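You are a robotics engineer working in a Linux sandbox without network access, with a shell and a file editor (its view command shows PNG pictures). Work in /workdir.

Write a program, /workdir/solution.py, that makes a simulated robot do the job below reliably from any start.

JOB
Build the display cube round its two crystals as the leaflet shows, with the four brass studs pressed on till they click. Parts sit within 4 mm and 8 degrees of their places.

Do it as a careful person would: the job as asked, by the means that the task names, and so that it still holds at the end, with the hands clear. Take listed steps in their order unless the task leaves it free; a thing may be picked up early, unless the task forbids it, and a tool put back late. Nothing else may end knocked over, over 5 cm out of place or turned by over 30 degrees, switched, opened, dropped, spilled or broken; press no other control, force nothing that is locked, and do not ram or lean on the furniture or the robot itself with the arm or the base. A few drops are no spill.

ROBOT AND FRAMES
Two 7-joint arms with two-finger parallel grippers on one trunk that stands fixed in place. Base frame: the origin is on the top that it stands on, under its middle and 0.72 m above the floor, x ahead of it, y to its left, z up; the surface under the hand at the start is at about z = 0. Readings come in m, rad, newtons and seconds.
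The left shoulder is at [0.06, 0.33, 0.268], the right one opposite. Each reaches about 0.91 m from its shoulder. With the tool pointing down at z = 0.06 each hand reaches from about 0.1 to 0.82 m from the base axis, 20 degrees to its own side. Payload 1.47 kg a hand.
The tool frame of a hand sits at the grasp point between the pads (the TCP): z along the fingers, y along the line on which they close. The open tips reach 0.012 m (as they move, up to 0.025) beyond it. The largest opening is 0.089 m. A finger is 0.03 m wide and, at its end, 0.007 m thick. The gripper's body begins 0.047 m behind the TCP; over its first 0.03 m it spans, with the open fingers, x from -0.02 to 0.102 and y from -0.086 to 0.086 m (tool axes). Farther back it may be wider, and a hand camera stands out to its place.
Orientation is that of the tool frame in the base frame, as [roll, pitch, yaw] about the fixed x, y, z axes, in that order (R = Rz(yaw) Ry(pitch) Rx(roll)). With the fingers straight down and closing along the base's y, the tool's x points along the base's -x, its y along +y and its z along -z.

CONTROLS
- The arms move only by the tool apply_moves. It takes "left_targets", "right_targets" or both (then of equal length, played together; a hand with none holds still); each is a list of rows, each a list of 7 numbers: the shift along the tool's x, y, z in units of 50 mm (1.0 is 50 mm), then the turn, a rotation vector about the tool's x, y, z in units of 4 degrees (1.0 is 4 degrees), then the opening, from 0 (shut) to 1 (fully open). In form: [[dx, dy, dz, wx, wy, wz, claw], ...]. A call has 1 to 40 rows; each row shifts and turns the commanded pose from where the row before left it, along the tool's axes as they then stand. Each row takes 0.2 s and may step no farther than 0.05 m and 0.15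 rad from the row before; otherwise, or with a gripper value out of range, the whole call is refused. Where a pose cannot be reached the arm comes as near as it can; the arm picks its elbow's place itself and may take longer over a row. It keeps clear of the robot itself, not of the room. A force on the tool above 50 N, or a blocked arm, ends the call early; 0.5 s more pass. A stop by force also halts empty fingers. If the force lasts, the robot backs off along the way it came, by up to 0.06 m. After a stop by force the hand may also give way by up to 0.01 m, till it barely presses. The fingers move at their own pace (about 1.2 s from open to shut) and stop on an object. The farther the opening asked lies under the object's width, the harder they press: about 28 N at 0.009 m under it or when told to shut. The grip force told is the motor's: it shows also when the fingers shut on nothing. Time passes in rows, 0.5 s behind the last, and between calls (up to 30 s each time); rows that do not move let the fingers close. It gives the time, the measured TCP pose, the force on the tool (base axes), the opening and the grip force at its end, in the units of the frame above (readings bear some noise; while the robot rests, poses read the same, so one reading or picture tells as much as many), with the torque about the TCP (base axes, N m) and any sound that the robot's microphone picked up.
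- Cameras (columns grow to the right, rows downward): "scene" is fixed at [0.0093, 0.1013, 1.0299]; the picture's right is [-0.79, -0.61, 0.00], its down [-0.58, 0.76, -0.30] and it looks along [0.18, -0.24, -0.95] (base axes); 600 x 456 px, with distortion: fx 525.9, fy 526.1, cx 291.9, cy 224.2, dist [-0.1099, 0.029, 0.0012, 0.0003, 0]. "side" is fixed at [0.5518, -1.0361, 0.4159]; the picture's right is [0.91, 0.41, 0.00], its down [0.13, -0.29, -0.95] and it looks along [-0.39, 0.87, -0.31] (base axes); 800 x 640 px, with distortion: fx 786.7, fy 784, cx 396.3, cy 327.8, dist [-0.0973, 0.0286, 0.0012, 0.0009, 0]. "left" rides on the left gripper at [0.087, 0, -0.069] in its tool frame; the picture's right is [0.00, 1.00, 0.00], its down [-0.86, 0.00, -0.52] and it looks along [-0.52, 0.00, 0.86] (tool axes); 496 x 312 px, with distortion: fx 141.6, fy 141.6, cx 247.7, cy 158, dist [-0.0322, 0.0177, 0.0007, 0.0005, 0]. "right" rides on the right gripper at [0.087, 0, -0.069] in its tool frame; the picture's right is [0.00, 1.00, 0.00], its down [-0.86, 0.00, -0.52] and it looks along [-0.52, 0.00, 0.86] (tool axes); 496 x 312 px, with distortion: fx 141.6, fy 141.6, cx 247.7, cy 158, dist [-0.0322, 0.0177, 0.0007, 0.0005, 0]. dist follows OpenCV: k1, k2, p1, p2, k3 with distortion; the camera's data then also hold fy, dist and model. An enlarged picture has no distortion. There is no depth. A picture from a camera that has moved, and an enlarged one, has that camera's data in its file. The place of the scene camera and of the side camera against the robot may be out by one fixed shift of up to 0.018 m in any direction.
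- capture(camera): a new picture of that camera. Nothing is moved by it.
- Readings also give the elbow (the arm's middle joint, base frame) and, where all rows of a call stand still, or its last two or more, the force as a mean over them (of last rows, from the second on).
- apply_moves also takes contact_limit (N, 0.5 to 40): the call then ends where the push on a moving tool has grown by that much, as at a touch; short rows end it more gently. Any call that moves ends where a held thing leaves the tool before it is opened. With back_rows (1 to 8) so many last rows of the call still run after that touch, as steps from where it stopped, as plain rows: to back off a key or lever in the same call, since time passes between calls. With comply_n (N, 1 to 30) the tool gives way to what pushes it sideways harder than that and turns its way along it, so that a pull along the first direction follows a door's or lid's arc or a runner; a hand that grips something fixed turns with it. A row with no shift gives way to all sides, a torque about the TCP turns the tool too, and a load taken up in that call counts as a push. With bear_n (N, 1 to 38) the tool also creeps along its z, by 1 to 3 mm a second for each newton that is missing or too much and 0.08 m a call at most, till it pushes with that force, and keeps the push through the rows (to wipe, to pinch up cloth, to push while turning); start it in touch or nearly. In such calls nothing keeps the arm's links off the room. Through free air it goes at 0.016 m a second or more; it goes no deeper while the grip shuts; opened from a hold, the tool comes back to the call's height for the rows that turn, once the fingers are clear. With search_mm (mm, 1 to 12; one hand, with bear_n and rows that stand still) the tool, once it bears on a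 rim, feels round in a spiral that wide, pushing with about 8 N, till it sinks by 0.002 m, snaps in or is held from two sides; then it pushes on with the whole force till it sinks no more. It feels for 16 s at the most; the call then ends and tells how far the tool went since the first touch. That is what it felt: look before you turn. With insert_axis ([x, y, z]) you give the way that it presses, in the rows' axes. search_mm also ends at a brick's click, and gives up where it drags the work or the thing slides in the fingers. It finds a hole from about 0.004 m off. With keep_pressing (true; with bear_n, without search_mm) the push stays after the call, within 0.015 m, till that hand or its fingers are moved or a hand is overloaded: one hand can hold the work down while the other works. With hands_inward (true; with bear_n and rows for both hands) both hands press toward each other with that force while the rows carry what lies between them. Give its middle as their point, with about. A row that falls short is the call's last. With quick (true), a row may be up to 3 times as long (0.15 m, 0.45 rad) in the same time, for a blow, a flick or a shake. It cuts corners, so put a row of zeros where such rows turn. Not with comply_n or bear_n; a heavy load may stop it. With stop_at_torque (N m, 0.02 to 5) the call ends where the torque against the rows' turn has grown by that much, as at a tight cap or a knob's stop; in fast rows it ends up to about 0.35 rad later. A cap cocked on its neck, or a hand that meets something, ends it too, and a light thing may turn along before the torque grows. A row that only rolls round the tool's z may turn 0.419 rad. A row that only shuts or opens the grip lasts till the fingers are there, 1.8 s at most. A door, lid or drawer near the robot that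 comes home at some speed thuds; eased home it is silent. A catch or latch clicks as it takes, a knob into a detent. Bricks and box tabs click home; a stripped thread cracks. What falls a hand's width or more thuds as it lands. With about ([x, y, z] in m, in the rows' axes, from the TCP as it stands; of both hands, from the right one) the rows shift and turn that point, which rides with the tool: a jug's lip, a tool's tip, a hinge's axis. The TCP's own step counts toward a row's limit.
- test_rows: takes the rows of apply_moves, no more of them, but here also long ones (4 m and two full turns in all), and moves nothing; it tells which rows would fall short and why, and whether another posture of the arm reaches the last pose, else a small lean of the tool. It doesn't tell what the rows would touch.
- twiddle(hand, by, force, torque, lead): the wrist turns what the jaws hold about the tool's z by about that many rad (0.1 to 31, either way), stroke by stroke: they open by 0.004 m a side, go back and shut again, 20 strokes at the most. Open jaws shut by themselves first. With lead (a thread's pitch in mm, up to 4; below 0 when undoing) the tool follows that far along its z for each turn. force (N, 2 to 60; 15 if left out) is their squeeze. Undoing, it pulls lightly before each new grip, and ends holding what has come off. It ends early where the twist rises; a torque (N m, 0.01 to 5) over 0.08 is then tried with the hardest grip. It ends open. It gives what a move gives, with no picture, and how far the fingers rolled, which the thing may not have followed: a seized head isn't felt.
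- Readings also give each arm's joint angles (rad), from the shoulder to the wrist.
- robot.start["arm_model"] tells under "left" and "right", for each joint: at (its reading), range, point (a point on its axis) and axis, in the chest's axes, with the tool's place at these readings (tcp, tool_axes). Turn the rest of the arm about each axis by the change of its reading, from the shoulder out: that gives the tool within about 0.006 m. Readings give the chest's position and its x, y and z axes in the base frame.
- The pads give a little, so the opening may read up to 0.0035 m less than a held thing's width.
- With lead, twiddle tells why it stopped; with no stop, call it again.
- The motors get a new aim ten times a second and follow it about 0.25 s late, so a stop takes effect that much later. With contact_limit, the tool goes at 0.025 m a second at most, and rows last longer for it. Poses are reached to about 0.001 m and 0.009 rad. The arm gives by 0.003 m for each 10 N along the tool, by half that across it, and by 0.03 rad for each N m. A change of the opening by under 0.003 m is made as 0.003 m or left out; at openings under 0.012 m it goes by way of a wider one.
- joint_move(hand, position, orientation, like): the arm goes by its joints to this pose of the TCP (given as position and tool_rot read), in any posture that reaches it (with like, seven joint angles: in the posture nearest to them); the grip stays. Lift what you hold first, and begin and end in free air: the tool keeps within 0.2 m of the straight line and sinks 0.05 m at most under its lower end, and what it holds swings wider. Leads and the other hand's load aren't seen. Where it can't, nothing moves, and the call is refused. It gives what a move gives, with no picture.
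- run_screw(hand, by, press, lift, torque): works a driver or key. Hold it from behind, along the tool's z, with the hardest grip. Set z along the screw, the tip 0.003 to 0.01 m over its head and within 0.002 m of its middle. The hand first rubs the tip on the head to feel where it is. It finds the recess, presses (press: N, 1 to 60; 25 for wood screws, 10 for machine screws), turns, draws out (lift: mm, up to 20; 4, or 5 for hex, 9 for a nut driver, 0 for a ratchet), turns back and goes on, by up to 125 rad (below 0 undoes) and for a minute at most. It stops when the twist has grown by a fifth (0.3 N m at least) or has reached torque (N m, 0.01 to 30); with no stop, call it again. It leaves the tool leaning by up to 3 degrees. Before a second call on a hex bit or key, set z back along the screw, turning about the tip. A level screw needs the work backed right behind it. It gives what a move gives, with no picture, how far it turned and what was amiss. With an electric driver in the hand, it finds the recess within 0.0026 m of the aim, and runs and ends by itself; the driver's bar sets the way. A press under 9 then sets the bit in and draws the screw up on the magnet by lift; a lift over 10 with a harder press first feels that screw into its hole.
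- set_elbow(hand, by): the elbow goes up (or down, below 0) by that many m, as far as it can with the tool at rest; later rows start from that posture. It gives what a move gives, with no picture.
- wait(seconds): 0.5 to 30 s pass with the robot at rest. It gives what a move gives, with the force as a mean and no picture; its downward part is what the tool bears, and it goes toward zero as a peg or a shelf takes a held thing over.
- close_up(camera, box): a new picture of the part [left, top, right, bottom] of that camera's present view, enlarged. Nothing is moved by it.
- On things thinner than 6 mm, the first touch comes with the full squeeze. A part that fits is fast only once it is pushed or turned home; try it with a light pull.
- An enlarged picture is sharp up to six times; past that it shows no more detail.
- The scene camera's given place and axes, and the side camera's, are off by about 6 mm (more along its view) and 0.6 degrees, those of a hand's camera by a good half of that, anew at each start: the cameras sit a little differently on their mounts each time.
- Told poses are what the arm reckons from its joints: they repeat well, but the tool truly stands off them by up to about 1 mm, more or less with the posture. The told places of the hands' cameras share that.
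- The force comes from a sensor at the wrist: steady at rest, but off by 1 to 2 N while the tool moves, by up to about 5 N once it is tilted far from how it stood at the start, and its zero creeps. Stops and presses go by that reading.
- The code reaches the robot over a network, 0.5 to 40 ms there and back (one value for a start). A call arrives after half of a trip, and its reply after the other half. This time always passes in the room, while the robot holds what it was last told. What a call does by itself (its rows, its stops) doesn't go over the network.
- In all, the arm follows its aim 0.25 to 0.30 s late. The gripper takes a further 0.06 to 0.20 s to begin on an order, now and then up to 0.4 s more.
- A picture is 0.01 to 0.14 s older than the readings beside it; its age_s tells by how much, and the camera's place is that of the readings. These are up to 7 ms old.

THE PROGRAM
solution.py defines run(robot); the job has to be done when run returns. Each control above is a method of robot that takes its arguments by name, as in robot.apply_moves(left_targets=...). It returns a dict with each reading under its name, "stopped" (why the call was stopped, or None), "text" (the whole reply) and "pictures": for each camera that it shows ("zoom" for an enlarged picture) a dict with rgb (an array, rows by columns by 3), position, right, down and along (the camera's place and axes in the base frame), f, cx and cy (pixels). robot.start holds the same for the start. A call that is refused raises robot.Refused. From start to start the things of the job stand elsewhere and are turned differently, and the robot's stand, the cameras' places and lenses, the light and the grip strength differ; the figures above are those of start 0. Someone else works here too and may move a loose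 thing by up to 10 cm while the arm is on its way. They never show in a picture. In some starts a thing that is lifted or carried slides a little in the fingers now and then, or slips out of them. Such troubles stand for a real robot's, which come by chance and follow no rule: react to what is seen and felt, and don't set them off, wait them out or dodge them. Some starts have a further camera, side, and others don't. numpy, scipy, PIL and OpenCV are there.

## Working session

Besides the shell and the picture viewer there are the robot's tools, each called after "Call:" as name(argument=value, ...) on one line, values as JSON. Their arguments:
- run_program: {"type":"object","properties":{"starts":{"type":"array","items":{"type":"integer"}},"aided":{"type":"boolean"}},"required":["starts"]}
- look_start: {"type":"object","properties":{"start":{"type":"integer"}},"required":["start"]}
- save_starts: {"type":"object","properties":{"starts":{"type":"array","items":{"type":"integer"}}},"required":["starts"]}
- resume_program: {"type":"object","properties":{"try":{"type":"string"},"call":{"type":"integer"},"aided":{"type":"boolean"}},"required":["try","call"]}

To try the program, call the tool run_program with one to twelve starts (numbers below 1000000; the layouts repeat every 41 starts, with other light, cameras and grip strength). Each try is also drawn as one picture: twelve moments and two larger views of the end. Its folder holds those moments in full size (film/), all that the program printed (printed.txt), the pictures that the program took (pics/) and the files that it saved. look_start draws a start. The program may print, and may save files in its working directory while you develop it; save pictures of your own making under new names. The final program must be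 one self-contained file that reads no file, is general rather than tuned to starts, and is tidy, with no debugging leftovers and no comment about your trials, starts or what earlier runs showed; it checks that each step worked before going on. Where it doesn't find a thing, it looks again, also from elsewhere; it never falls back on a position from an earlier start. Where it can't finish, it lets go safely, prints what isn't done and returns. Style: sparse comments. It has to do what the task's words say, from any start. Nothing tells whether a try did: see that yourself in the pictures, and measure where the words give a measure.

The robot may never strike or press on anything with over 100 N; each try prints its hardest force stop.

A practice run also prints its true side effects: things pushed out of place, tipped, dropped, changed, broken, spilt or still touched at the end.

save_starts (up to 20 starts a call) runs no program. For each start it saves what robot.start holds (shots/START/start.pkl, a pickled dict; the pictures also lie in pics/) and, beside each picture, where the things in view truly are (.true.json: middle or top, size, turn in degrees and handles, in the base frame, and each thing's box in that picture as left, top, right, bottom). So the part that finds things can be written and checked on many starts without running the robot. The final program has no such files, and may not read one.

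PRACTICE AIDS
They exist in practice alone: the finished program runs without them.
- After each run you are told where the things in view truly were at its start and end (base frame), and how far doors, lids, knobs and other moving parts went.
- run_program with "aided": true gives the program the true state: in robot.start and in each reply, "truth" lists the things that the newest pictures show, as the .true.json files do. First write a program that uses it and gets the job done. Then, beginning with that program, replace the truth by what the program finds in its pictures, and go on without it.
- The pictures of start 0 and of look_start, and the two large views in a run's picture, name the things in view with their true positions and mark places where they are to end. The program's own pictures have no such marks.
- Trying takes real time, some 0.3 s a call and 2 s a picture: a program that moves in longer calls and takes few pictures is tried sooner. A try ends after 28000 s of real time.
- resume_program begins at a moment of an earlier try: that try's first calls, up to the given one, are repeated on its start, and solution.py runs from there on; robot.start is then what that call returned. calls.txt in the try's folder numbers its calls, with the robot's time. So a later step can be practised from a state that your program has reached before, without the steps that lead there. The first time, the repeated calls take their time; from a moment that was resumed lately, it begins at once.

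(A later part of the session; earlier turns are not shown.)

View /tmp/m.png

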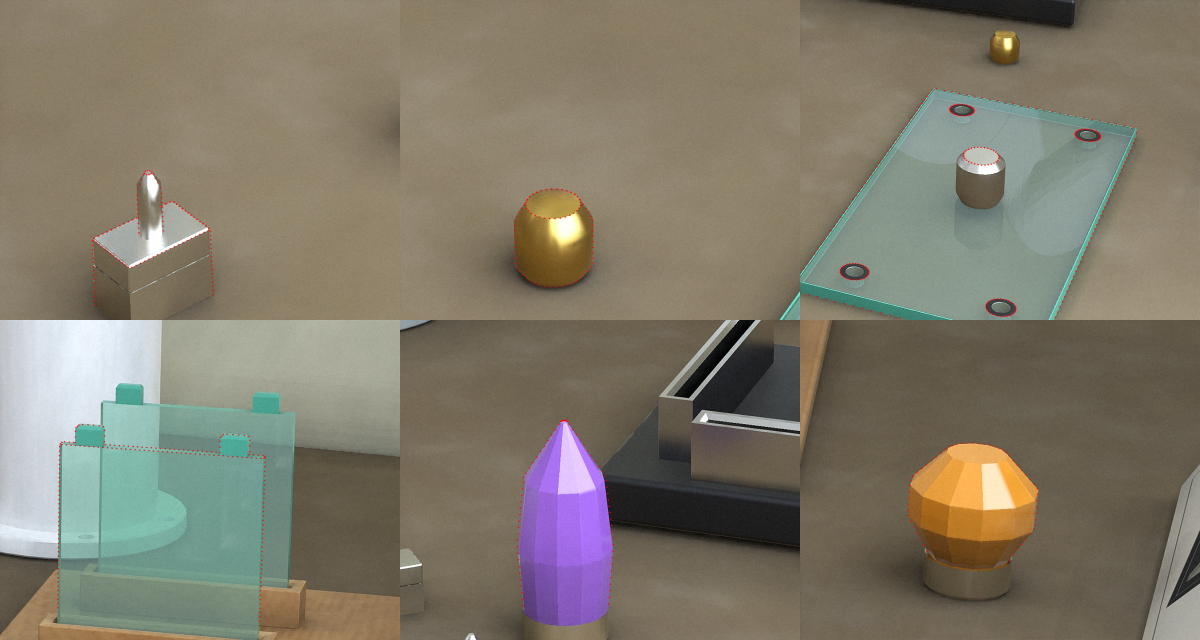

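```bash
cd /workdir && ls && cat build.sh && wc -l src/* && cat src/a_kin.py src/dbg.py
```

```text
build.sh
carve.pkl
dev.py
lib.py
meas.py
mos.py
pics
runs
shots
solution.py
src
start0
#!/bin/bash
cd /workdir; cat src/a_kin.py src/dbg.py src/[b-k]_*.py "$@" > solution.py; cp solution.py lib.py
  169 src/a_kin.py
  220 src/b_plan.py
   88 src/c_arm.py
  256 src/d_view.py
    3 src/dbg.py
   60 src/e_parts.py
   49 src/t1.py
   18 src/t2.py
   44 src/t3.py
   25 src/thead.py
  932 total
"""Builds the display cube: crystals, mirror, side panes, clips, top pane, studs."""
import cv2
import numpy as np
from scipy.optimize import least_squares
from scipy.spatial.transform import Rotation

# ---------------------------------------------------------------- geometry

HANDS = ("left", "right")
UP = np.array([0.0, 0.0, 1.0])


class Trouble(Exception):
    """A step that could not be done as planned."""


def vec(*v):
    return np.array(v, float)


def norm(v):
    return np.linalg.norm(v, axis=-1)


def rot(v):
    return Rotation.from_rotvec(v).as_matrix()


def rotvec(R):
    return Rotation.from_matrix(R).as_rotvec()


def rz(a):
    return rot([0, 0, a])


def wrap(a, period=2 * np.pi):
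    return (a + period / 2) % period - period / 2


def frame(p=(0, 0, 0), R=None):
    T = np.eye(4)
    T[:3, 3] = p
    if R is not None:
        T[:3, :3] = R
    return T


def flat(x, y, yaw=0.0, z=0.0):
    return frame((x, y, z), rz(yaw))


def inv(T):
    return frame(-T[:3, :3].T @ T[:3, 3], T[:3, :3].T)


def put(T, points):
    return np.asarray(points, float) @ T[:3, :3].T + T[:3, 3]


def moved(T, d):
    return frame(T[:3, 3] + d, T[:3, :3])


def nudge(x):
    return frame(x[:3], rot(x[3:6]))


def yaw_of(T):
    return np.arctan2(T[1, 0], T[0, 0])


def lean_of(T):
    return np.arccos(np.clip(T[2, 2], -1, 1))


def down(yaw, tilt=0.0):
    """Fingers down, camera looking toward yaw; a tilt above 0 raises the camera and turns it downward."""
    return rz(yaw) @ np.diag([-1.0, 1.0, -1.0]) @ rot([0, tilt, 0])


# ---------------------------------------------------------------- arm model

# The right arm with all joints at zero, from its shoulder; the left arm is its mirror image.
JOINT_AT = vec([0, 0, 0], [0, 0, 0], [0, 0, .293], [.0525, 0, .293], [-.025, 0, .6355], [-.025, 0, .6355],
               [-.101, 0, .7325])
TOOL_ZERO = frame((-.101, 0, .8823), np.diag([-1.0, -1.0, 1.0]))
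LINK_BALLS = vec(  # link, x, y, z, radius
    [1, 0, 0, -.08, .049], [1, 0, -.005, 0, .055],
    [2, 0, .07, 0, .053], [2, 0, .07, .057, .051], [2, 0, .07, .115, .053], [2, 0, .01, .11, .05],
    [2, 0, 0, .17, .047],
    [3, .008, .005, .235, .047], [3, .05, .022, .293, .053],
    [4, .05, -.06, .293, .053], [4, .012, -.06, .337, .049], [4, -.022, -.06, .378, .052],
    [4, -.025, 0, .38, .048], [4, -.025, 0, .43, .045],
    [5, -.025, 0, .477, .046], [5, -.025, -.04, .525, .042], [5, -.025, -.055, .578, .04],
    [5, -.025, -.052, .635, .046],
    [6, -.025, .012, .635, .05], [6, -.065, .01, .635, .048], [6, -.101, 0, .632, .05],
    [6, -.101, 0, .69, .046], [6, -.158, 0, .62, .024])
LINK = LINK_BALLS[:, 0].astype(int)


class Kinematics:
    def __init__(self, hand, start):
        model = start["arm_model"][hand]
        self.shoulder = np.round(vec(*model["point"][0]) + start["chest position"], 3)
        self.mirror = vec(1, -1 if hand == "left" else 1, 1)
        self.low, self.high = np.array(model["range"]).T

    def chain(self, q):
        """Turn and shift of every link for many postures, in the unmirrored shoulder frame."""
        n = len(q)
        R, t = np.tile(np.eye(3), (n, 1, 1)), np.zeros((n, 3))
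        Rs, ts = [R], [t]
        cos, sin = np.cos(q), np.sin(q)
        for j in range(7):
            a, b = (2, 0) if j % 2 else (0, 1)
            new = R.copy()
            c, s = cos[:, j, None], sin[:, j, None]
            new[:, :, a] = c * R[:, :, a] + s * R[:, :, b]
            new[:, :, b] = c * R[:, :, b] - s * R[:, :, a]
            t = t + (R - new) @ JOINT_AT[j]
            R = new
            Rs.append(R)
            ts.append(t)
        return np.stack(Rs, 1), np.stack(ts, 1)

    def tools(self, R, t):
        m = self.mirror
        T = np.tile(np.eye(4), (len(R), 1, 1))
        T[:, :3, :3] = (R[:, 7] @ TOOL_ZERO[:3, :3]) * np.outer(m, m)
        T[:, :3, 3] = (R[:, 7] @ TOOL_ZERO[:3, 3] + t[:, 7]) * m + self.shoulder
        return T

    def fk(self, q):
        T = self.tools(*self.chain(np.atleast_2d(q)))
        return T if np.ndim(q) > 1 else T[0]

    def balls(self, q):
        R, t = self.chain(np.atleast_2d(q))
        c = np.einsum("nkij,kj->nki", R[:, LINK], LINK_BALLS[:, 1:4]) + t[:, LINK]
        return c * self.mirror + self.shoulder, self.tools(R, t)

    def ik(self, goals, seeds, steps=40, slack=0.06):
        """Damped least squares from each seed to its goal; gives the postures and which arrived."""
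        m = self.mirror
        q = np.array(seeds, float).reshape(-1, 7)
        goals = np.broadcast_to(goals, (len(q), 4, 4))
        gR = goals[:, :3, :3] * np.outer(m, m) @ TOOL_ZERO[:3, :3]
        gp = (goals[:, :3, 3] - self.shoulder) * m
        done = np.zeros(len(q), bool)
        for _ in range(steps):
            k = np.flatnonzero(~done)
            R, t = self.chain(q[k])
            p = R[:, 7] @ TOOL_ZERO[:3, 3] + t[:, 7]
            e = np.hstack([gp[k] - p, .3 * rotvec(gR[k] @ R[:, 7].transpose(0, 2, 1))])
            size = norm(e)
            done[k] = size < 5e-5
            if done.all():
                break
            axes = np.stack([R[:, j, :, 1 if j % 2 else 2] for j in range(7)], 1)
            at = np.einsum("nkij,kj->nki", R[:, :7], JOINT_AT) + t[:, :7]
            J = np.concatenate([np.cross(axes, p[:, None] - at), .3 * axes], 2)
            pull = np.einsum("nji,ni->nj", J, e)
            J[((q[k] <= self.low + slack) & (pull < 0)) | ((q[k] >= self.high - slack) & (pull > 0))] = 0
            H = J.transpose(0, 2, 1) @ J + (1e-5 + .1 * size ** 2)[:, None, None] * np.eye(6)
            dq = (J @ np.linalg.solve(H, e[..., None]))[..., 0]
            dq *= np.minimum(1, .6 / (np.abs(dq).max(1) + 1e-9))[:, None]
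            q[k] = np.clip(q[k] + dq, self.low + slack, self.high - slack)
        return q, done

np.set_printoptions(precision=4,suppress=True,linewidth=170)  # DEBUG
def log(*a): print(*a)  # DEBUG
```

```bash
cd /workdir && cat src/b_plan.py src/c_arm.py
```

```text
def tip_of(gap):
    """How far the finger tips reach past the TCP."""
    return np.sqrt(.055 ** 2 - (gap / 2 - .009) ** 2) - .030


def hand_balls(gap):
    tip, half = tip_of(gap), gap / 2
    wide = gap / MAX_GAP
    elbow = vec(.046 + .031 * wide, -.047 - .025 * wide ** 2)
    balls = [[.086, 0, -.079, .021], [.058, 0, -.102, .012], [-.04, 0, -.103, .026], [0, 0, -.15, .043]]
    for s in (-1, 1):
        balls += [[x, s * (half + .0035), tip - .0038, .0038] for x in (-.012, -.004, .004, .012)]
        balls += [[x, s * (half + .0085), tip - z, .0085] for x in (-.007, .007) for z in (.016, .03, .044)]
        balls += [[0, s * elbow[0], elbow[1], .013],
                  [0, s * (elbow[0] + half + .012) / 2, (elbow[1] + tip - .047) / 2, .013],
                  [0, s * .017, -.112, .04], [.008, s * .025, -.07, .028], [-.008, s * .025, -.07, .028]]
    return vec(*balls)


def block(T, centre, size, round_=0.0):
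    """An obstacle: a box with its upright edges rounded."""
    return inv(T @ frame(centre)), vec(*size) / 2, round_


def drum(T, z0, z1, radius):
    return block(T, (0, 0, (z0 + z1) / 2), (2 * radius, 2 * radius, z1 - z0), radius)


def distance(obstacle, points):
    back, half, r = obstacle
    d = np.abs(put(back, points)) - half
    x, y = d[..., 0] + r, d[..., 1] + r
    side = np.hypot(np.maximum(x, 0), np.maximum(y, 0)) + np.minimum(np.maximum(x, y), 0) - r
    z = d[..., 2]
    return np.hypot(np.maximum(side, 0), np.maximum(z, 0)) + np.minimum(np.maximum(side, z), 0)


def stand_blocks(shoulders):
    blocks = [drum(frame(), 0, .047, .049), drum(frame(), 0, .09, .04),
              block(frame(), (-.008, 0, .1), (.17, .054, .026), .005),
              drum(frame((.006, 0, .1), rot([0, -.22, 0])), 0, .8, .023),
              block(frame(), (-.13, 0, .8), (.16, .2, .16))]
    for x, y, _ in shoulders:
        blocks += [drum(flat(x, y), 0, .17, .048), drum(flat(x, y), 0, .013, .064),
                   block(flat(x, y), (-.06, 0, .03), (.07, .055, .04))]
    return blocks


# ---------------------------------------------------------------- motion

MAX_GAP = .0888
JOINT_MARGIN = .16


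class Space:
    """What one arm has to keep clear of, at one moment."""

    def __init__(self, arm, things, gap=None, load=None, margin=.004):
        self.kin, self.things, self.margin = arm.kin, things, margin
        self.stand = arm.stand
        self.hand = hand_balls(arm.gap if gap is None else gap)
        self.fingers = len(self.hand)
        if load is not None:
            self.hand = np.vstack([self.hand, load])
        other = arm.other
        centres, T = other.kin.balls(other.q)
        grip = hand_balls(other.gap)
        self.other = np.vstack([np.c_[centres[0], LINK_BALLS[:, 4]],
                                np.c_[put(T[0], grip[:, :3]), grip[:, 3]][grip[:, 3] > .01]])

    def hand_points(self, T):
        return np.einsum("nij,kj->nki", T[:, :3, :3], self.hand[:, :3]) + T[:, None, :3, 3]

    @staticmethod
    def apart(points, radii, blocks):
        room = np.full(len(points), 1.0)
        low, high = points.min((0, 1)), points.max((0, 1))
        for b in blocks:
            if distance(b, (low + high) / 2) < norm(high - low) / 2 + .12:
                room = np.minimum(room, (distance(b, points) - radii).min(1))
        return room

    def hand_room(self, T):
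        """Clearance of the gripper and its load beyond the margin; below 0 is too close."""
        points, r = self.hand_points(T), self.hand[:, 3]
        spare = np.where(r > .01, .004, 0) + self.margin
        floor = (points[..., 2] - r - np.where(r > .01, .008, self.margin - .004))[:, :self.fingers].min(1)
        if self.margin > .005:
            floor = np.minimum(floor, (points[..., 2] - r).min(1) - self.margin)
        return np.minimum.reduce([self.apart(points, r + spare, self.things),
                                  self.apart(points, r + np.maximum(spare, .005), self.stand),
                                  np.where(floor > 0, 1, floor)])

    def room(self, q):
        q = np.atleast_2d(q)
        links, T = self.kin.balls(q)
        r = LINK_BALLS[:, 4]
        big = self.hand[:, 3] > .008
        moving = np.concatenate([links, self.hand_points(T)[:, big]], 1)
        size = np.r_[r, self.hand[big, 3]]
        index = np.r_[LINK, np.full(big.sum(), 7)]
        arm = LINK >= 2
        rooms = [self.hand_room(T), links[:, arm, 2].min(1) - .08,
                 self.apart(links[:, arm], r[arm] + .012, self.things),
                 self.apart(links[:, arm], r[arm] + .008, self.stand),
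                 (norm(moving[:, :, None] - self.other[:, :3]) - size[:, None] - self.other[:, 3]).min((1, 2)) - .02]
        for near, far in ((LINK <= 2, index >= 5), (LINK == 1, index == 4), ((LINK == 3) | (LINK == 4), index == 7)):
            gaps = norm(links[:, near, None] - moving[:, None, far]) - r[near, None] - size[far]
            rooms.append(gaps.min((1, 2)) - .008)
        return np.minimum.reduce(rooms)

    def postures(self, goals, now):
        """For each goal, clear postures that reach it: (goal's index, posture, cost), cheapest first."""
        kin = self.kin
        seeds, owner = [], []
        for i, T in enumerate(goals):
            x, y, _ = (put(T, [0, 0, -.24]) - kin.shoulder) * kin.mirror
            heading, reach = np.arctan2(y, x), np.hypot(x, y)
            lean, bend = np.interp(reach, [.1, .4, .7], [-.6, .1, 1.1]), np.interp(reach, [.1, .4, .7], [2.8, 2.1, .7])
            trials = [[heading - s, lean, s, bend, 0, 1.2, 0] for s in (0, .7, -.7)]
            trials += [[heading - s * .6, .9, s * 1.7, bend, -s * .9, 1.5, 0] for s in (1, -1)]
            seeds += trials + [now]
            owner += [i] * (len(trials) + 1)
        seeds, owner = np.array(seeds), np.array(owner)
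        goals = np.array(goals)[owner]
        seeds[:, 0] = np.clip(wrap(seeds[:, 0]), -2.8, 2.8)
        rel = kin.fk(seeds)[:, :3, :3].transpose(0, 2, 1) @ goals[:, :3, :3]
        roll = np.arctan2(rel[:, 1, 0] - rel[:, 0, 1], rel[:, 0, 0] + rel[:, 1, 1])
        seeds[:, 6] = np.clip(wrap(seeds[:, 6] + roll * kin.mirror[1]), -2.8, 2.8)
        q, ok = kin.ik(goals, seeds, slack=JOINT_MARGIN)
        ok &= (q[:, 3] > .5) & (np.abs(q[:, 4]) < 2.2) & (np.abs(q[:, 2]) < 2.4) & (np.abs(q[:, 5]) > .15)
        q, owner = q[ok], owner[ok]
        if not len(q):
            return []
        room = self.room(q)
        edge = np.minimum(q - kin.low, kin.high - q).min(1)
        cost = (.06 * np.abs(q - now) @ vec(1, 1, 1, 1, .6, .6, .4) + .15 * np.abs(q[:, 2]) + .1 * np.abs(q[:, 4])
                + 25 * np.maximum(.025 - room, 0) + 2 * np.maximum(.4 - edge, 0) + np.maximum(.9 - q[:, 3], 0))
        return [(owner[k], q[k], cost[k]) for k in np.argsort(cost) if room[k] > 0]

    def slide(self, q, goal):
        """The posture after a straight move to goal, or None if that isn't clear."""
        start = self.kin.fk(q)
        steps = int(max(norm(goal[:3, 3] - start[:3, 3]) / .015, norm(turn_between(start, goal)) / .1)) + 1
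        path = []
        for k in range(1, steps + 1):
            new, ok = self.kin.ik(between(start, goal, k / steps), q, steps=12, slack=0)
            if not ok[0] or np.abs(new[0] - q).max() > .3:
                return None
            q = new[0]
            path.append(q)
        path = np.array(path)
        edge = np.minimum(path - self.kin.low, self.kin.high - path).min()
        return q if edge > JOINT_MARGIN - .05 and q[3] > .4 and self.room(path).min() > 0 else None

    def route(self, start, goal, rng):
        """Clear joint-space waypoints from start to goal, or None."""
        ends = np.minimum(self.room([start, goal]), 0) - .0005

        def clear(a, b):
            n = int(np.abs(b - a) @ vec(.7, .7, .4, .5, .25, .3, .1) / .02) + 2
            q = np.linspace(a, b, n)
            need = np.minimum(np.where(norm(q - start) < .5, ends[0], 0), np.where(norm(q - goal) < .5, ends[1], 0))
            upright = self.kin.fk(q)[:, 2, 2].max() < .3
            return upright and all((self.room(q[k::4]) >= need[k::4]).all() for k in range(min(4, n)))

        def shorten(path):
            out = [path[0]]
            while len(path) > 1:
                k = next(k for k in range(len(path) - 1, 0, -1) if k == 1 or clear(path[0], path[k]))
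                out.append(path[k])
                path = path[k:]
            return out

        def raised(q, dz):
            up, ok = self.kin.ik(moved(self.kin.fk(q), dz * UP), q, slack=JOINT_MARGIN)
            return up[0] if ok[0] else q

        if clear(start, goal):
            return [start, goal]
        for height in (.12, .18, .24, .32):
            path = [start, *(raised(q, max(height - self.kin.fk(q)[2, 3], 0)) for q in (start, goal)), goal]
            if all(clear(a, b) for a, b in zip(path, path[1:])):
                return shorten(path)
        trees = [([start], [-1]), ([goal], [-1])]
        low = np.maximum(np.minimum(start, goal) - .9, self.kin.low + JOINT_MARGIN)
        high = np.minimum(np.maximum(start, goal) + .9, self.kin.high - JOINT_MARGIN)

        def grow(tree, target, reach):
            k = int(np.argmin(norm(np.array(tree[0]) - target)))
            d = target - tree[0][k]
            new = tree[0][k] + d * min(1, reach / (norm(d) + 1e-9))
            if self.room(new)[0] <= 0 or not clear(tree[0][k], new):
                return False
            tree[0].append(new)
            tree[1].append(k)
            return True

        def trace(tree):
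            k, path = len(tree[0]) - 1, []
            while k >= 0:
                path.append(tree[0][k])
                k = tree[1][k]
            return path

        for n in range(700):
            a, b = trees[n % 2], trees[1 - n % 2]
            if grow(a, rng.uniform(low, high), rng.choice([.3, .6, 1.2])) and grow(b, a[0][-1], 99):
                return shorten(trace(trees[0])[::-1] + trace(trees[1])[1:])
        return None


def turn_between(A, B):
    return rotvec(A[:3, :3].T @ B[:3, :3])


def between(A, B, t):
    return frame(A[:3, 3] + t * (B[:3, 3] - A[:3, 3]), A[:3, :3] @ rot(t * turn_between(A, B)))


class Arm:
    def __init__(self, robot, name):
        self.robot, self.name = robot, name
        self.kin = Kinematics(name, robot.start)
        self.other = self.stand = None
        self.mount = np.zeros(6)
        self.read(robot.start)
        self.aim = self.T
        self.claw = self.gap / MAX_GAP
        self.lens = robot.start["pictures"][name]
        self.eye = inv(self.T) @ View(self.lens).T

    def read(self, reply):
        def get(key):
            return np.array(reply[f"{self.name}_{key}"], float)

        self.T = frame(get("position"), Rotation.from_euler("xyz", get("tool_rot")).as_matrix())
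        self.q, self.force, self.gap = get("joint angles"), get("force"), float(get("finger_gap"))
        self.reply = reply
        return reply

    def rows(self, rows, **options):
        return self.read(self.robot.apply_moves(**{self.name + "_targets": rows}, **options))

    def glide(self, goal, step=.02, rest=0, **options):
        """A straight move; tells whether it ran to its end."""
        start = self.aim
        n = int(max(norm(goal[:3, 3] - start[:3, 3]) / step, norm(turn_between(start, goal)) / .1)) + 1
        n = min(n, 40 - rest)
        poses = [between(start, goal, k / n) for k in range(n + 1)] + [goal] * rest
        rows = [[*((inv(a) @ b)[:3, 3] / .05), *(turn_between(a, b) / np.radians(4)), self.claw]
                for a, b in zip(poses, poses[1:])]
        return self.arrived(goal, self.rows(rows, **options))

    def arrived(self, goal, reply):
        there = norm(self.T[:3, 3] - goal[:3, 3]) < .002 + .0004 * norm(self.force)
        there = there and norm(turn_between(self.T, goal)) < .03 and not reply["stopped"]
        self.aim = goal if there else self.T
        return there

    def swing(self, path):
        """Follows joint-space waypoints in pieces short enough to be nearly straight."""
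        for a, b in zip(path, path[1:]):
            for n in range(1, 12):
                q = np.linspace(a, b, 2 * n + 1)
                p = self.kin.fk(q)[:, :3, 3]
                if norm(p[1::2] - (p[:-1:2] + p[2::2]) / 2).max() < .025 and np.abs(b - a)[:6].max() / n < 1:
                    break
            for like in q[2::2]:
                goal = self.kin.fk(like)
                try:
                    reply = self.read(self.robot.joint_move(
                        hand=self.name, position=goal[:3, 3].tolist(), like=like.tolist(),
                        orientation=Rotation.from_matrix(goal[:3, :3]).as_euler("xyz").tolist()))
                except self.robot.Refused as refusal:
                    log("refused", refusal, like)  # DEBUG
                    return False
                if not self.arrived(goal, reply) or np.abs(self.q - like).max() > .35:
                    log("swing off", reply["stopped"], like, self.q)  # DEBUG
                    return False
        return True

    def grip(self, gap):
        self.claw = float(np.clip(gap / MAX_GAP, 0, 1))
        if self.rows([[0] * 6 + [self.claw]] * 2)["stopped"]:
            self.aim = self.T

    def rest(self):
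        return self.read(self.robot.wait(seconds=.5))

    def view(self, box=None):
        if box is None:
            picture = self.robot.capture(camera=self.name)["pictures"][self.name]
        else:
            picture = self.robot.close_up(camera=self.name, box=box)["pictures"]["zoom"]
        return View(picture, self)

    def camera_at(self, T):
        """What the camera would see with the tool at T, without a picture."""
        view = View(self.lens, self)
        view.told, view.tool = T @ self.eye, T
        return view

    def zoom(self, points):
        """An enlarged picture that holds all the points."""
        return self.view(self.camera_at(self.T).box_round(points))
```

```bash
cd /workdir && cat src/d_view.py src/e_parts.py dev.py meas.py
```

```text
# ---------------------------------------------------------------- pictures

class View:
    def __init__(self, picture, arm=None):
        self.rgb, self.arm = picture["rgb"], arm
        axes = np.array([picture["right"], picture["down"], picture["along"]], float).T
        self.told = frame(picture["position"], Rotation.from_matrix(axes).as_matrix())
        self.f = vec(picture["f"], picture.get("fy", picture["f"]))
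        self.c = vec(picture["cx"], picture["cy"])
        self.dist = np.array(picture.get("dist", np.zeros(5)), float)
        self.size = vec(*self.rgb.shape[1::-1])
        self.tool, self.gap = (arm.T, arm.gap) if arm else (None, None)
        self.cache = {}

    @property
    def T(self):
        return self.told @ nudge(self.arm.mount) if self.arm else self.told

    def pixels(self, points, T=None):
        p = put(inv(self.T if T is None else T), points)
        z = np.maximum(p[..., 2], 1e-4)
        x, y = np.clip(p[..., 0] / z, -2.4, 2.4), np.clip(p[..., 1] / z, -2.4, 2.4)
        k1, k2, p1, p2, _ = self.dist
        r2 = x * x + y * y
        g = 1 + k1 * r2 + k2 * r2 * r2
        uv = np.stack([x * g + 2 * p1 * x * y + p2 * (r2 + 2 * x * x),
                       y * g + p1 * (r2 + 2 * y * y) + 2 * p2 * x * y], -1) * self.f + self.c
        return np.where(p[..., 2:] > 1e-3, uv, -1e4)

    def rays(self, uv):
        K = vec([self.f[0], 0, self.c[0]], [0, self.f[1], self.c[1]], [0, 0, 1])
        xy = cv2.undistortPoints(np.array(uv, float).reshape(-1, 1, 2), K, self.dist)[:, 0]
        return np.c_[xy, np.ones(len(xy))] @ self.T[:3, :3].T

    def on_level(self, uv, z):
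        d, o = self.rays(uv), self.T[:3, 3]
        return o + d * ((z - o[2]) / np.minimum(d[:, 2], -1e-3))[:, None]

    def inside(self, uv, border=2):
        return ((uv > border) & (uv < self.size - 1 - border)).all(-1)

    def box_round(self, points):
        uv = np.clip(self.pixels(points), 0, self.size - 1)
        share = min(max(((uv.max(0) - uv.min(0) + 4) / self.size).max(), 1 / 6), .98)
        half = share * self.size / 2
        middle = np.clip((uv.max(0) + uv.min(0)) / 2, half, self.size - half)
        return [float(v) for v in (*(middle - half), *(middle + half))]

    def chroma(self):
        """Log red/green and blue/green of each pixel."""
        if "chroma" not in self.cache:
            level = np.log(cv2.GaussianBlur(self.rgb.astype(np.float32), (0, 0), .7) + 14)
            self.cache["chroma"] = level[..., 0] - level[..., 1], level[..., 2] - level[..., 1]
        return self.cache["chroma"]

    def layer(self, cue):
        if cue == "any":
            return self.rgb.astype(np.float32) * .7
        if cue == "bright":
            return self.rgb.astype(np.float32).mean(2, keepdims=True)
        red, blue = self.chroma()
        return {"teal": -90 * red, "purple": 45 * (red + blue), "warm": 70 * (red - blue)}[cue][..., None]

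    def slopes(self, cue, blur):
        """Smoothed gradients, scaled so that a step edge reads about its height."""
        if (cue, blur) not in self.cache:
            layer = cv2.GaussianBlur(self.layer(cue), (0, 0), blur)
            gain = 2.5 * np.hypot(blur, 1) / 8
            self.cache[cue, blur] = [np.atleast_3d(cv2.Sobel(layer, -1, dx, 1 - dx, scale=gain)) for dx in (1, 0)]
        return self.cache[cue, blur]

    def edge_strength(self, cue, blur, uv, normal):
        """The step in the cue, across and along lines with these normals; uv is lines x samples x 2."""
        u, v = uv[..., 0].astype(np.float32), uv[..., 1].astype(np.float32)
        gx, gy = (cv2.remap(g, u, v, cv2.INTER_LINEAR).reshape(*u.shape, -1) for g in self.slopes(cue, blur))
        nx, ny = normal.astype(np.float32).T[:, :, None, None]
        across, along = gx * nx + gy * ny, gx * ny - gy * nx
        across = np.sqrt((across * across).sum(-1)) if cue == "any" else np.maximum(-across[..., 0], 0)
        return across, np.sqrt((along * along).sum(-1))


# ---------------------------------------------------------------- shapes

def oblong(sx, sy, z, x=0.0, y=0.0):
    return vec([-sx, -sy, 0], [sx, -sy, 0], [sx, sy, 0], [-sx, sy, 0]) / 2 + [x, y, z]


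def circle(r, z, x=0.0, y=0.0, n=32):
    a = np.arange(n) * 2 * np.pi / n
    return np.c_[x + r * np.cos(a), y + r * np.sin(a), np.full(n, z)]


def unit(v):
    return v / np.maximum(norm(v), 1e-12)[..., None]


class Solid:
    """A convex body through a stack of level rings."""

    def __init__(self, *rings):
        r = self.rings = np.array(rings)
        side = unit(np.cross(np.roll(r, -1, 1)[:-1] - r[:-1], r[1:] - r[:-1]))
        cap = np.tile(UP, (1, r.shape[1], 1))
        self.faces = np.concatenate([-cap, side, cap])
        self.normals = np.vstack([side.reshape(-1, 3), -UP, UP])
        self.offsets = (r.reshape(-1, 3) @ self.normals.T).max(0)

    def hides(self, points, eye):
        start, end = points @ self.normals.T - self.offsets + 2e-4, eye @ self.normals.T - self.offsets + 2e-4
        t = start / np.where(np.abs(start - end) < 1e-12, 1e-12, start - end)
        enter, leave = np.where(start > end, t, 0).max(1), np.where(start < end, t, 1).min(1)
        return np.maximum(enter, 0) < np.minimum(leave, 1)

    def edges(self, cue, creases=False, lowest=0):
        """Rows of: start, end, the two faces' normals, which way is out, shown as outline only, cue."""
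        r, f, n = self.rings, self.faces, self.rings.shape[1]
        rows = [(r[i, k], r[i, (k + 1) % n], f[i, k], f[i + 1, k], f[i, k] + f[i + 1, k], not creases, cue)
                for i in range(lowest, len(r)) for k in range(n)]
        return rows + [(r[i, k], r[i + 1, k], f[i + 1, k], f[i + 1, k - 1], f[i + 1, k] + f[i + 1, k - 1],
                        n > 4 or not creases, cue) for i in range(len(r) - 1) for k in range(n)]


def brick(sx, sy, z0, z1, x=0.0, y=0.0):
    return Solid(oblong(sx, sy, z0, x, y), oblong(sx, sy, z1, x, y))


def turned(*profile, x=0.0, y=0.0):
    return Solid(*[circle(r, z, x, y) for r, z in profile])


def loop(ring, cue, sign=1):
    """The edge of a patch that faces up and has more (or less) of the cue than what lies round it."""
    return [(a, b, UP, UP, sign * np.cross(b - a, UP), False, cue) for a, b in zip(ring, np.roll(ring, -1, 0))]


class Shape:
    def __init__(self, solids, edges, spacing, clear=()):
        self.solids = solids
        rows = [(a + (b - a) * (k + .5) / n, unit(b - a), *rest) for a, b, *rest in edges
                for n in [max(int(norm(b - a) / spacing), 1)] for k in range(n)]
        self.points, self.along, self.face_a, self.face_b, self.out, self.outline, self.cue = map(np.array, zip(*rows))
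        self.corners = np.vstack([s.rings.reshape(-1, 3) for s in [*solids, *clear]])

    def shown(self, view, pose, screens=()):
        """The edge points in sight: their indices, pixels and outward normals in the picture."""
        eye = put(inv(pose), view.T[:3, 3])
        sight = eye - self.points
        a, b = (self.face_a * sight).sum(1) > 0, (self.face_b * sight).sum(1) > 0
        k = np.flatnonzero(np.where(self.outline, a ^ b, a | b))
        world = put(pose, self.points[k])
        uv = view.pixels(world)
        keep = view.inside(uv)
        for solid in self.solids:
            keep &= ~solid.hides(self.points[k], eye)
        for solid, T in [*screens, *gripper_screens(view)]:
            keep &= ~solid.hides(put(inv(T), world), put(inv(T), view.T[:3, 3]))
        along = view.pixels(world + 1e-4 * self.along[k] @ pose[:3, :3].T) - uv
        normal = unit(along[:, ::-1] * [1, -1])
        out = view.pixels(world + 1e-4 * unit(self.out[k]) @ pose[:3, :3].T) - uv
        normal *= np.where((normal * out).sum(1) < 0, -1, 1)[:, None]
        keep &= norm(along) > .25e-4 * view.f[0] / norm(sight[k])
        return k[keep], uv[keep], normal[keep]


def gripper_screens(view):
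    if view.tool is None:
        return []
    if "gripper" not in view.cache:
        tip, half = tip_of(view.gap), view.gap / 2
        solids = [brick(.072, .108, -.16, -.045), brick(.034, view.gap + .07, -.08, tip - .046)]
        for s in (-1, 1):
            solids += [brick(.032, .0085, tip - .06, tip + .001, y=s * (half + .0033)),
                       brick(.024, .019, tip - .06, tip - .007, y=s * (half + .0095))]
        view.cache["gripper"] = [(s, view.tool) for s in solids]
    return view.cache["gripper"]


def sweep(shape, view, pose, reach, step, turns=(0.0,), screens=(), axes=(0, 1)):
    """The best of a grid of shifts along two of the pose's axes and turns about the third; gives score and pose."""
    grid = np.arange(-round(reach / step), round(reach / step) + 1) * step
    shifts = np.stack(np.meshgrid(grid, grid), -1).reshape(-1, 2)
    ways = pose[:3, list(axes)].T
    blur = float(np.clip(round(.55 * step * view.f[0] / norm(pose[:3, 3] - view.T[:3, 3])), 1, 8))
    best = (0.0, pose)
    for turn in turns:
        trial = pose @ frame(R=rot(turn * np.eye(3)[3 - sum(axes)]))
        k, uv, normal = shape.shown(view, trial, screens)
        if len(k) < 10:
            continue
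        thin = slice(None, None, 1 + len(k) // 250)
        k, uv, normal = k[thin], uv[thin], normal[thin]
        world = put(trial, shape.points[k])
        flow = np.stack([(view.pixels(world + 1e-3 * w) - uv) / 1e-3 for w in ways], 1)
        score = np.zeros(len(shifts))
        for cue in set(shape.cue[k]):
            m = shape.cue[k] == cue
            across, along = view.edge_strength(cue, blur, uv[m, None] + shifts @ flow[m], normal[m])
            score += (across ** 2 / (across ** 2 + 6 * along ** 2 + 18 ** 2)).sum(0) / len(k)
        if score.max() > best[0]:
            best = (score.max(), moved(trial, shifts[score.argmax()] @ ways))
    return best


def match(shape, view, pose, window, screens=()):
    """Picture edges within window (m) of the shape's: points, pixels, normals, and how many were sought."""
    k, uv, normal = shape.shown(view, pose, screens)
    if not len(k):
        return np.zeros((0, 3)), uv, normal, 0
    span = max(window * view.f[0] / norm(put(pose, shape.points[k].mean(0)) - view.T[:3, 3]), 2.0)
    offsets = np.linspace(-span, span, 2 * int(span * 1.5) + 3)
    found, good = np.zeros(len(k)), np.zeros(len(k), bool)
    for cue in set(shape.cue[k]):
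        m = shape.cue[k] == cue
        across, along = view.edge_strength(cue, 1.0, uv[m, None] + offsets[:, None] * normal[m, None], normal[m])
        a, b, c = across[:, :-2], across[:, 1:-1], across[:, 2:]
        peak = (b >= a) & (b > c) & (b > 7) & (b > 1.6 * along[:, 1:-1])
        worth = np.where(peak, np.sqrt(b) * np.exp(-(offsets[1:-1] / span) ** 2), 0)
        row, j = np.arange(len(b)), worth.argmax(1)
        a, b, c = a[row, j], b[row, j], c[row, j]
        found[m] = offsets[j + 1] + (offsets[1] - offsets[0]) * .5 * (c - a) / np.maximum(2 * b - a - c, 1e-6)
        good[m] = worth.max(1) > 0
    return shape.points[k][good], (uv + found[:, None] * normal)[good], normal[good], len(k)


def misfit(view, pose, matches, T=None):
    points, uv, normal, _ = matches
    return ((view.pixels(put(pose, points), T) - uv) * normal).sum(1)


def fit(shape, views, pose, give, windows=(.002, .0012, .0007), screens=()):
    """Aligns the shape's edges with the pictures; give is the spread of the pose's six errors, in its own axes.

    Gives the pose and the share of the edge points that found an edge."""
    give, x = vec(*give), np.zeros(6)
    for window in windows:
        found = [(v, match(shape, v, pose @ nudge(x * give), window, screens), v.T) for v in views]
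        found = [f for f in found if len(f[1][0]) >= 4]
        if not found:
            return pose, 0.0

        def errors(x):
            return np.concatenate([misfit(v, pose @ nudge(x * give), m, T) for v, m, T in found])

        scale = np.concatenate([np.full(len(m[0]), max(.3 * window * v.f[0] / norm(pose[:3, 3] - T[:3, 3]), .7))
                                for v, m, T in found])
        e = errors(x)
        J = np.stack([(errors(x + 1e-3 * d) - e) / 1e-3 for d in np.eye(6)], 1)
        dx = np.zeros(6)
        for _ in range(8):
            w = min(.5, 40 / len(e)) / (1 + ((e + J @ dx) / scale) ** 2) ** 2
            dx = -np.linalg.solve(J.T @ (w[:, None] * J) + np.eye(6), J.T @ (w * e) + x)
        x = x + dx
    hits = (np.abs(e + J @ dx) < 2 * scale).sum()
    return pose @ nudge(x * give), hits / max(sum(m[3] for _, m, _ in found), 20)


# ---------------------------------------------------------------- the kit

FLOOR, RIM = .018, .04  # heights of the plinth's top and of its channels
RING_X, RING_Y = .031, -.008
SIDE_X, BACK_Y, TAB_Y = .08, .0565, .032
PANE_HEIGHT, TAB_HEIGHT, GLASS = .1, .009, .005
CLIP_BODY, CLIP_TOP = .016, .03


def plinth_shape(d=(.031,-.008,.08,.0565,.0115,.097,.1375,.0174,.0138,.024,.04)):
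    RING_X,RING_Y,SIDE_X,BACK_Y,w,l1,l2,ro,ri,zr,RIM=d
    channels = [brick(w, l1, FLOOR, RIM, x=s * SIDE_X) for s in (-1, 1)] + [brick(l2, w, FLOOR, RIM, y=BACK_Y)]
    edges = [e for c in channels for e in loop(c.rings[1], "bright")]
    for s in (-1, 1):
        edges += loop(circle(ro, zr, s * RING_X, RING_Y), "bright")
        edges += loop(circle(ri, zr, s * RING_X, RING_Y), "bright", -1)
    return Shape(channels + [brick(.2, .136, 0, FLOOR)], edges, .0031)


def tall_shape(d=(.0128,.009,.0143,.026,.0122,.052,.001,.07)):
    body = turned(*np.reshape(d,(-1,2)))
    return Shape([body, turned((.0125, 0), (.0125, .009))], body.edges("purple", lowest=1), .002)


def squat_shape(d=(.0125,.009,.0182,.021,.0187,.031,.0083,.043)):
    body = turned(*np.reshape(d,(-1,2)))
    return Shape([body, turned((.0125, 0), (.0125, .009))], body.edges("warm", lowest=1), .002)


def stud_shape(d=(.0065,.0025,.008,.0115,.0056,.016)):
    body = turned((d[0], 0), (d[2], d[1]), (d[2], d[3]), (d[4], d[5]))
    return Shape([body], body.edges("warm") + loop(body.rings[-1], "any"), .0012)


def clip_shape(d=(.0132,.02,.016,.0025,.026,.0008,.03)):
    body, pin = brick(d[0], d[1], 0, d[2]), turned((d[3], d[2]), (d[3], d[4]), (d[5], d[6]))
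    return Shape([body, pin], body.edges("any", lowest=1) + loop(body.rings[1], "any") + pin.edges("any",lowest=3)
                 + loop(circle(d[5], d[6], n=8), "any"), .001)


def side_shape(d=(.005,.09,.1,.032,.012,.1075,.109)):
    GLASS,W,H,TAB_Y,tw,t1,t2=d
    tabs = [Solid(oblong(GLASS, tw, H, y=y), oblong(GLASS, tw, t1, y=y), oblong(.003, tw-.002, t2, y=y)) for y in (-TAB_Y, TAB_Y)]
    pane = brick(GLASS, W, .024, H)
    edges = [e for t in tabs for e in t.edges("teal", lowest=1)] + loop(pane.rings[1], "teal") + pane.edges("teal", lowest=2)
    return Shape(tabs, edges, .002, [pane])


def mirror_shape(d=(.005,.13,.112)):
    pane = brick(d[0], d[1], .024, d[2])
    return Shape([pane], loop(pane.rings[1], "teal") + pane.edges("teal", lowest=2), .0025)


def top_shape(d=(.188,.104,.08,.032,.006,.01,.024,.007,.027)):
    pane, knob = brick(d[0], d[1], 0, GLASS), turned((.008, GLASS), (d[5], .01), (d[5], d[6]), (d[7], d[8]))
    edges = pane.edges("teal") + loop(knob.rings[-1], "any")
    edges += [e for x in (-d[2], d[2]) for y in (-d[3], d[3]) for e in loop(circle(d[4], GLASS, x, y), "bright", -1)]
    return Shape([knob], edges, .004, [pane])
import pickle, numpy as np, json, cv2, glob
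def start(s): return pickle.load(open(f'/workdir/shots/{s}/start.pkl','rb'))
def truth(s):
    th={}
    for f in glob.glob(f'/workdir/shots/{s}/pics/*.true.json'):
        for t in json.load(open(f))['things']:
            th[(t['name'],tuple(t['centre']))]=t
    return list(th.values())
def proj(c,P):
    d=np.asarray(P,float)-c['position']; z=d@c['along']; x=d@c['right']/z; y=d@c['down']/z
    if 'dist' in c:
        k=c['dist']; r2=x*x+y*y; g=1+k[0]*r2+k[1]*r2*r2
        x,y=x*g+2*k[2]*x*y+k[3]*(r2+2*x*x), y*g+k[2]*(r2+2*y*y)+2*k[3]*x*y
    return np.stack([np.where(z>0,c['f']*x+c['cx'],-99), c.get('fy',c['f'])*y+c['cy']],-1)
def load(f):
    c={k:(np.array(v) if isinstance(v,list) else v) for k,v in json.load(open(f[:-4]+'.json')).items()}
    c['rgb']=cv2.imread(f)[...,::-1].copy(); return c
class FA:
    def __init__(s): s.mount=np.zeros(6); s.T=None; s.gap=None
def lv(f,arm=None,gap=None):
    import lib
    v=lib.View(load(f),arm)
    if gap is not None:
        v.gap=gap; v.tool=v.told@lib.inv(lib.frame((.087,0,-.069),lib.vec([0,1,0],[-.8563,0,-.5165],[-.5165,0,.8563]).T))
    return v
def draw(shape,v,pose,scale=1,screens=()):
    import lib
    im=cv2.resize(v.rgb[...,::-1],None,fx=scale,fy=scale,interpolation=cv2.INTER_CUBIC).copy()
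    k,uv,n=shape.shown(v,pose,screens)
    for p in uv: cv2.circle(im,tuple(int(x) for x in ((p+.5)*scale-.5)*16),12,(0,0,255),-1,cv2.LINE_AA,4)
    return im
import lib, numpy as np
from lib import *
def pts(builder,d,counts=None):
    got={}
    class Fake:
        def __init__(s,solids,edges,spacing,clear=()): got['e']=edges; got['s']=spacing
    old=lib.Shape; lib.Shape=Fake; builder(d); lib.Shape=old
    if counts is None: return [max(int(norm(b-a)/got['s']),1) for a,b,*_ in got['e']]
    return np.array([a+(b-a)*(k+.5)/n for (a,b,*_),n in zip(got['e'],counts) for k in range(n)])
def measure(builder,V,P,give,fixed=(),arm=None,shared=False,win=(.0015,.001,.0007),prior=.002):
    d0=np.array(builder.__defaults__[0]); d=d0.copy(); n=1 if shared else len(V); give=np.array(give)
    x=np.zeros(6*n+6); sd=np.full(len(d),prior); sd[list(fixed)]=1e-6
    m0=arm.mount.copy() if arm else None
    def poses(x): return [P[i]@nudge(x[6*(i%n):6*(i%n)+6]*give) for i in range(len(V))]
    for w in win:
        S=builder(d); c=pts(builder,d); M=[match(S,v,p,w) for v,p in zip(V,poses(x))]
        I=[[np.argmin(norm(S.points-p)) for p in m[0]] for m in M]
        def res(y):
            x=y[:6*n+6]; d=d0+y[6*n+6:]*sd
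            if arm: arm.mount=m0+x[-6:]*[.005,.005,.005,.01,.01,.01]
            Q=pts(builder,d,c)
            return np.concatenate([misfit(v,T,(Q[i],)+m[1:]) for v,m,i,T in zip(V,M,I,poses(x))]+[y*.5])
        r=least_squares(res,np.r_[x,(d-d0)/sd],loss='cauchy'); res(r.x); x=r.x[:6*n+6]; d=d0+r.x[6*n+6:]*sd
    print(builder.__name__,d*1e3,'rms',np.median(np.abs(r.fun)), arm.mount*1e3 if arm else '')
    return builder(d),poses(x)
```

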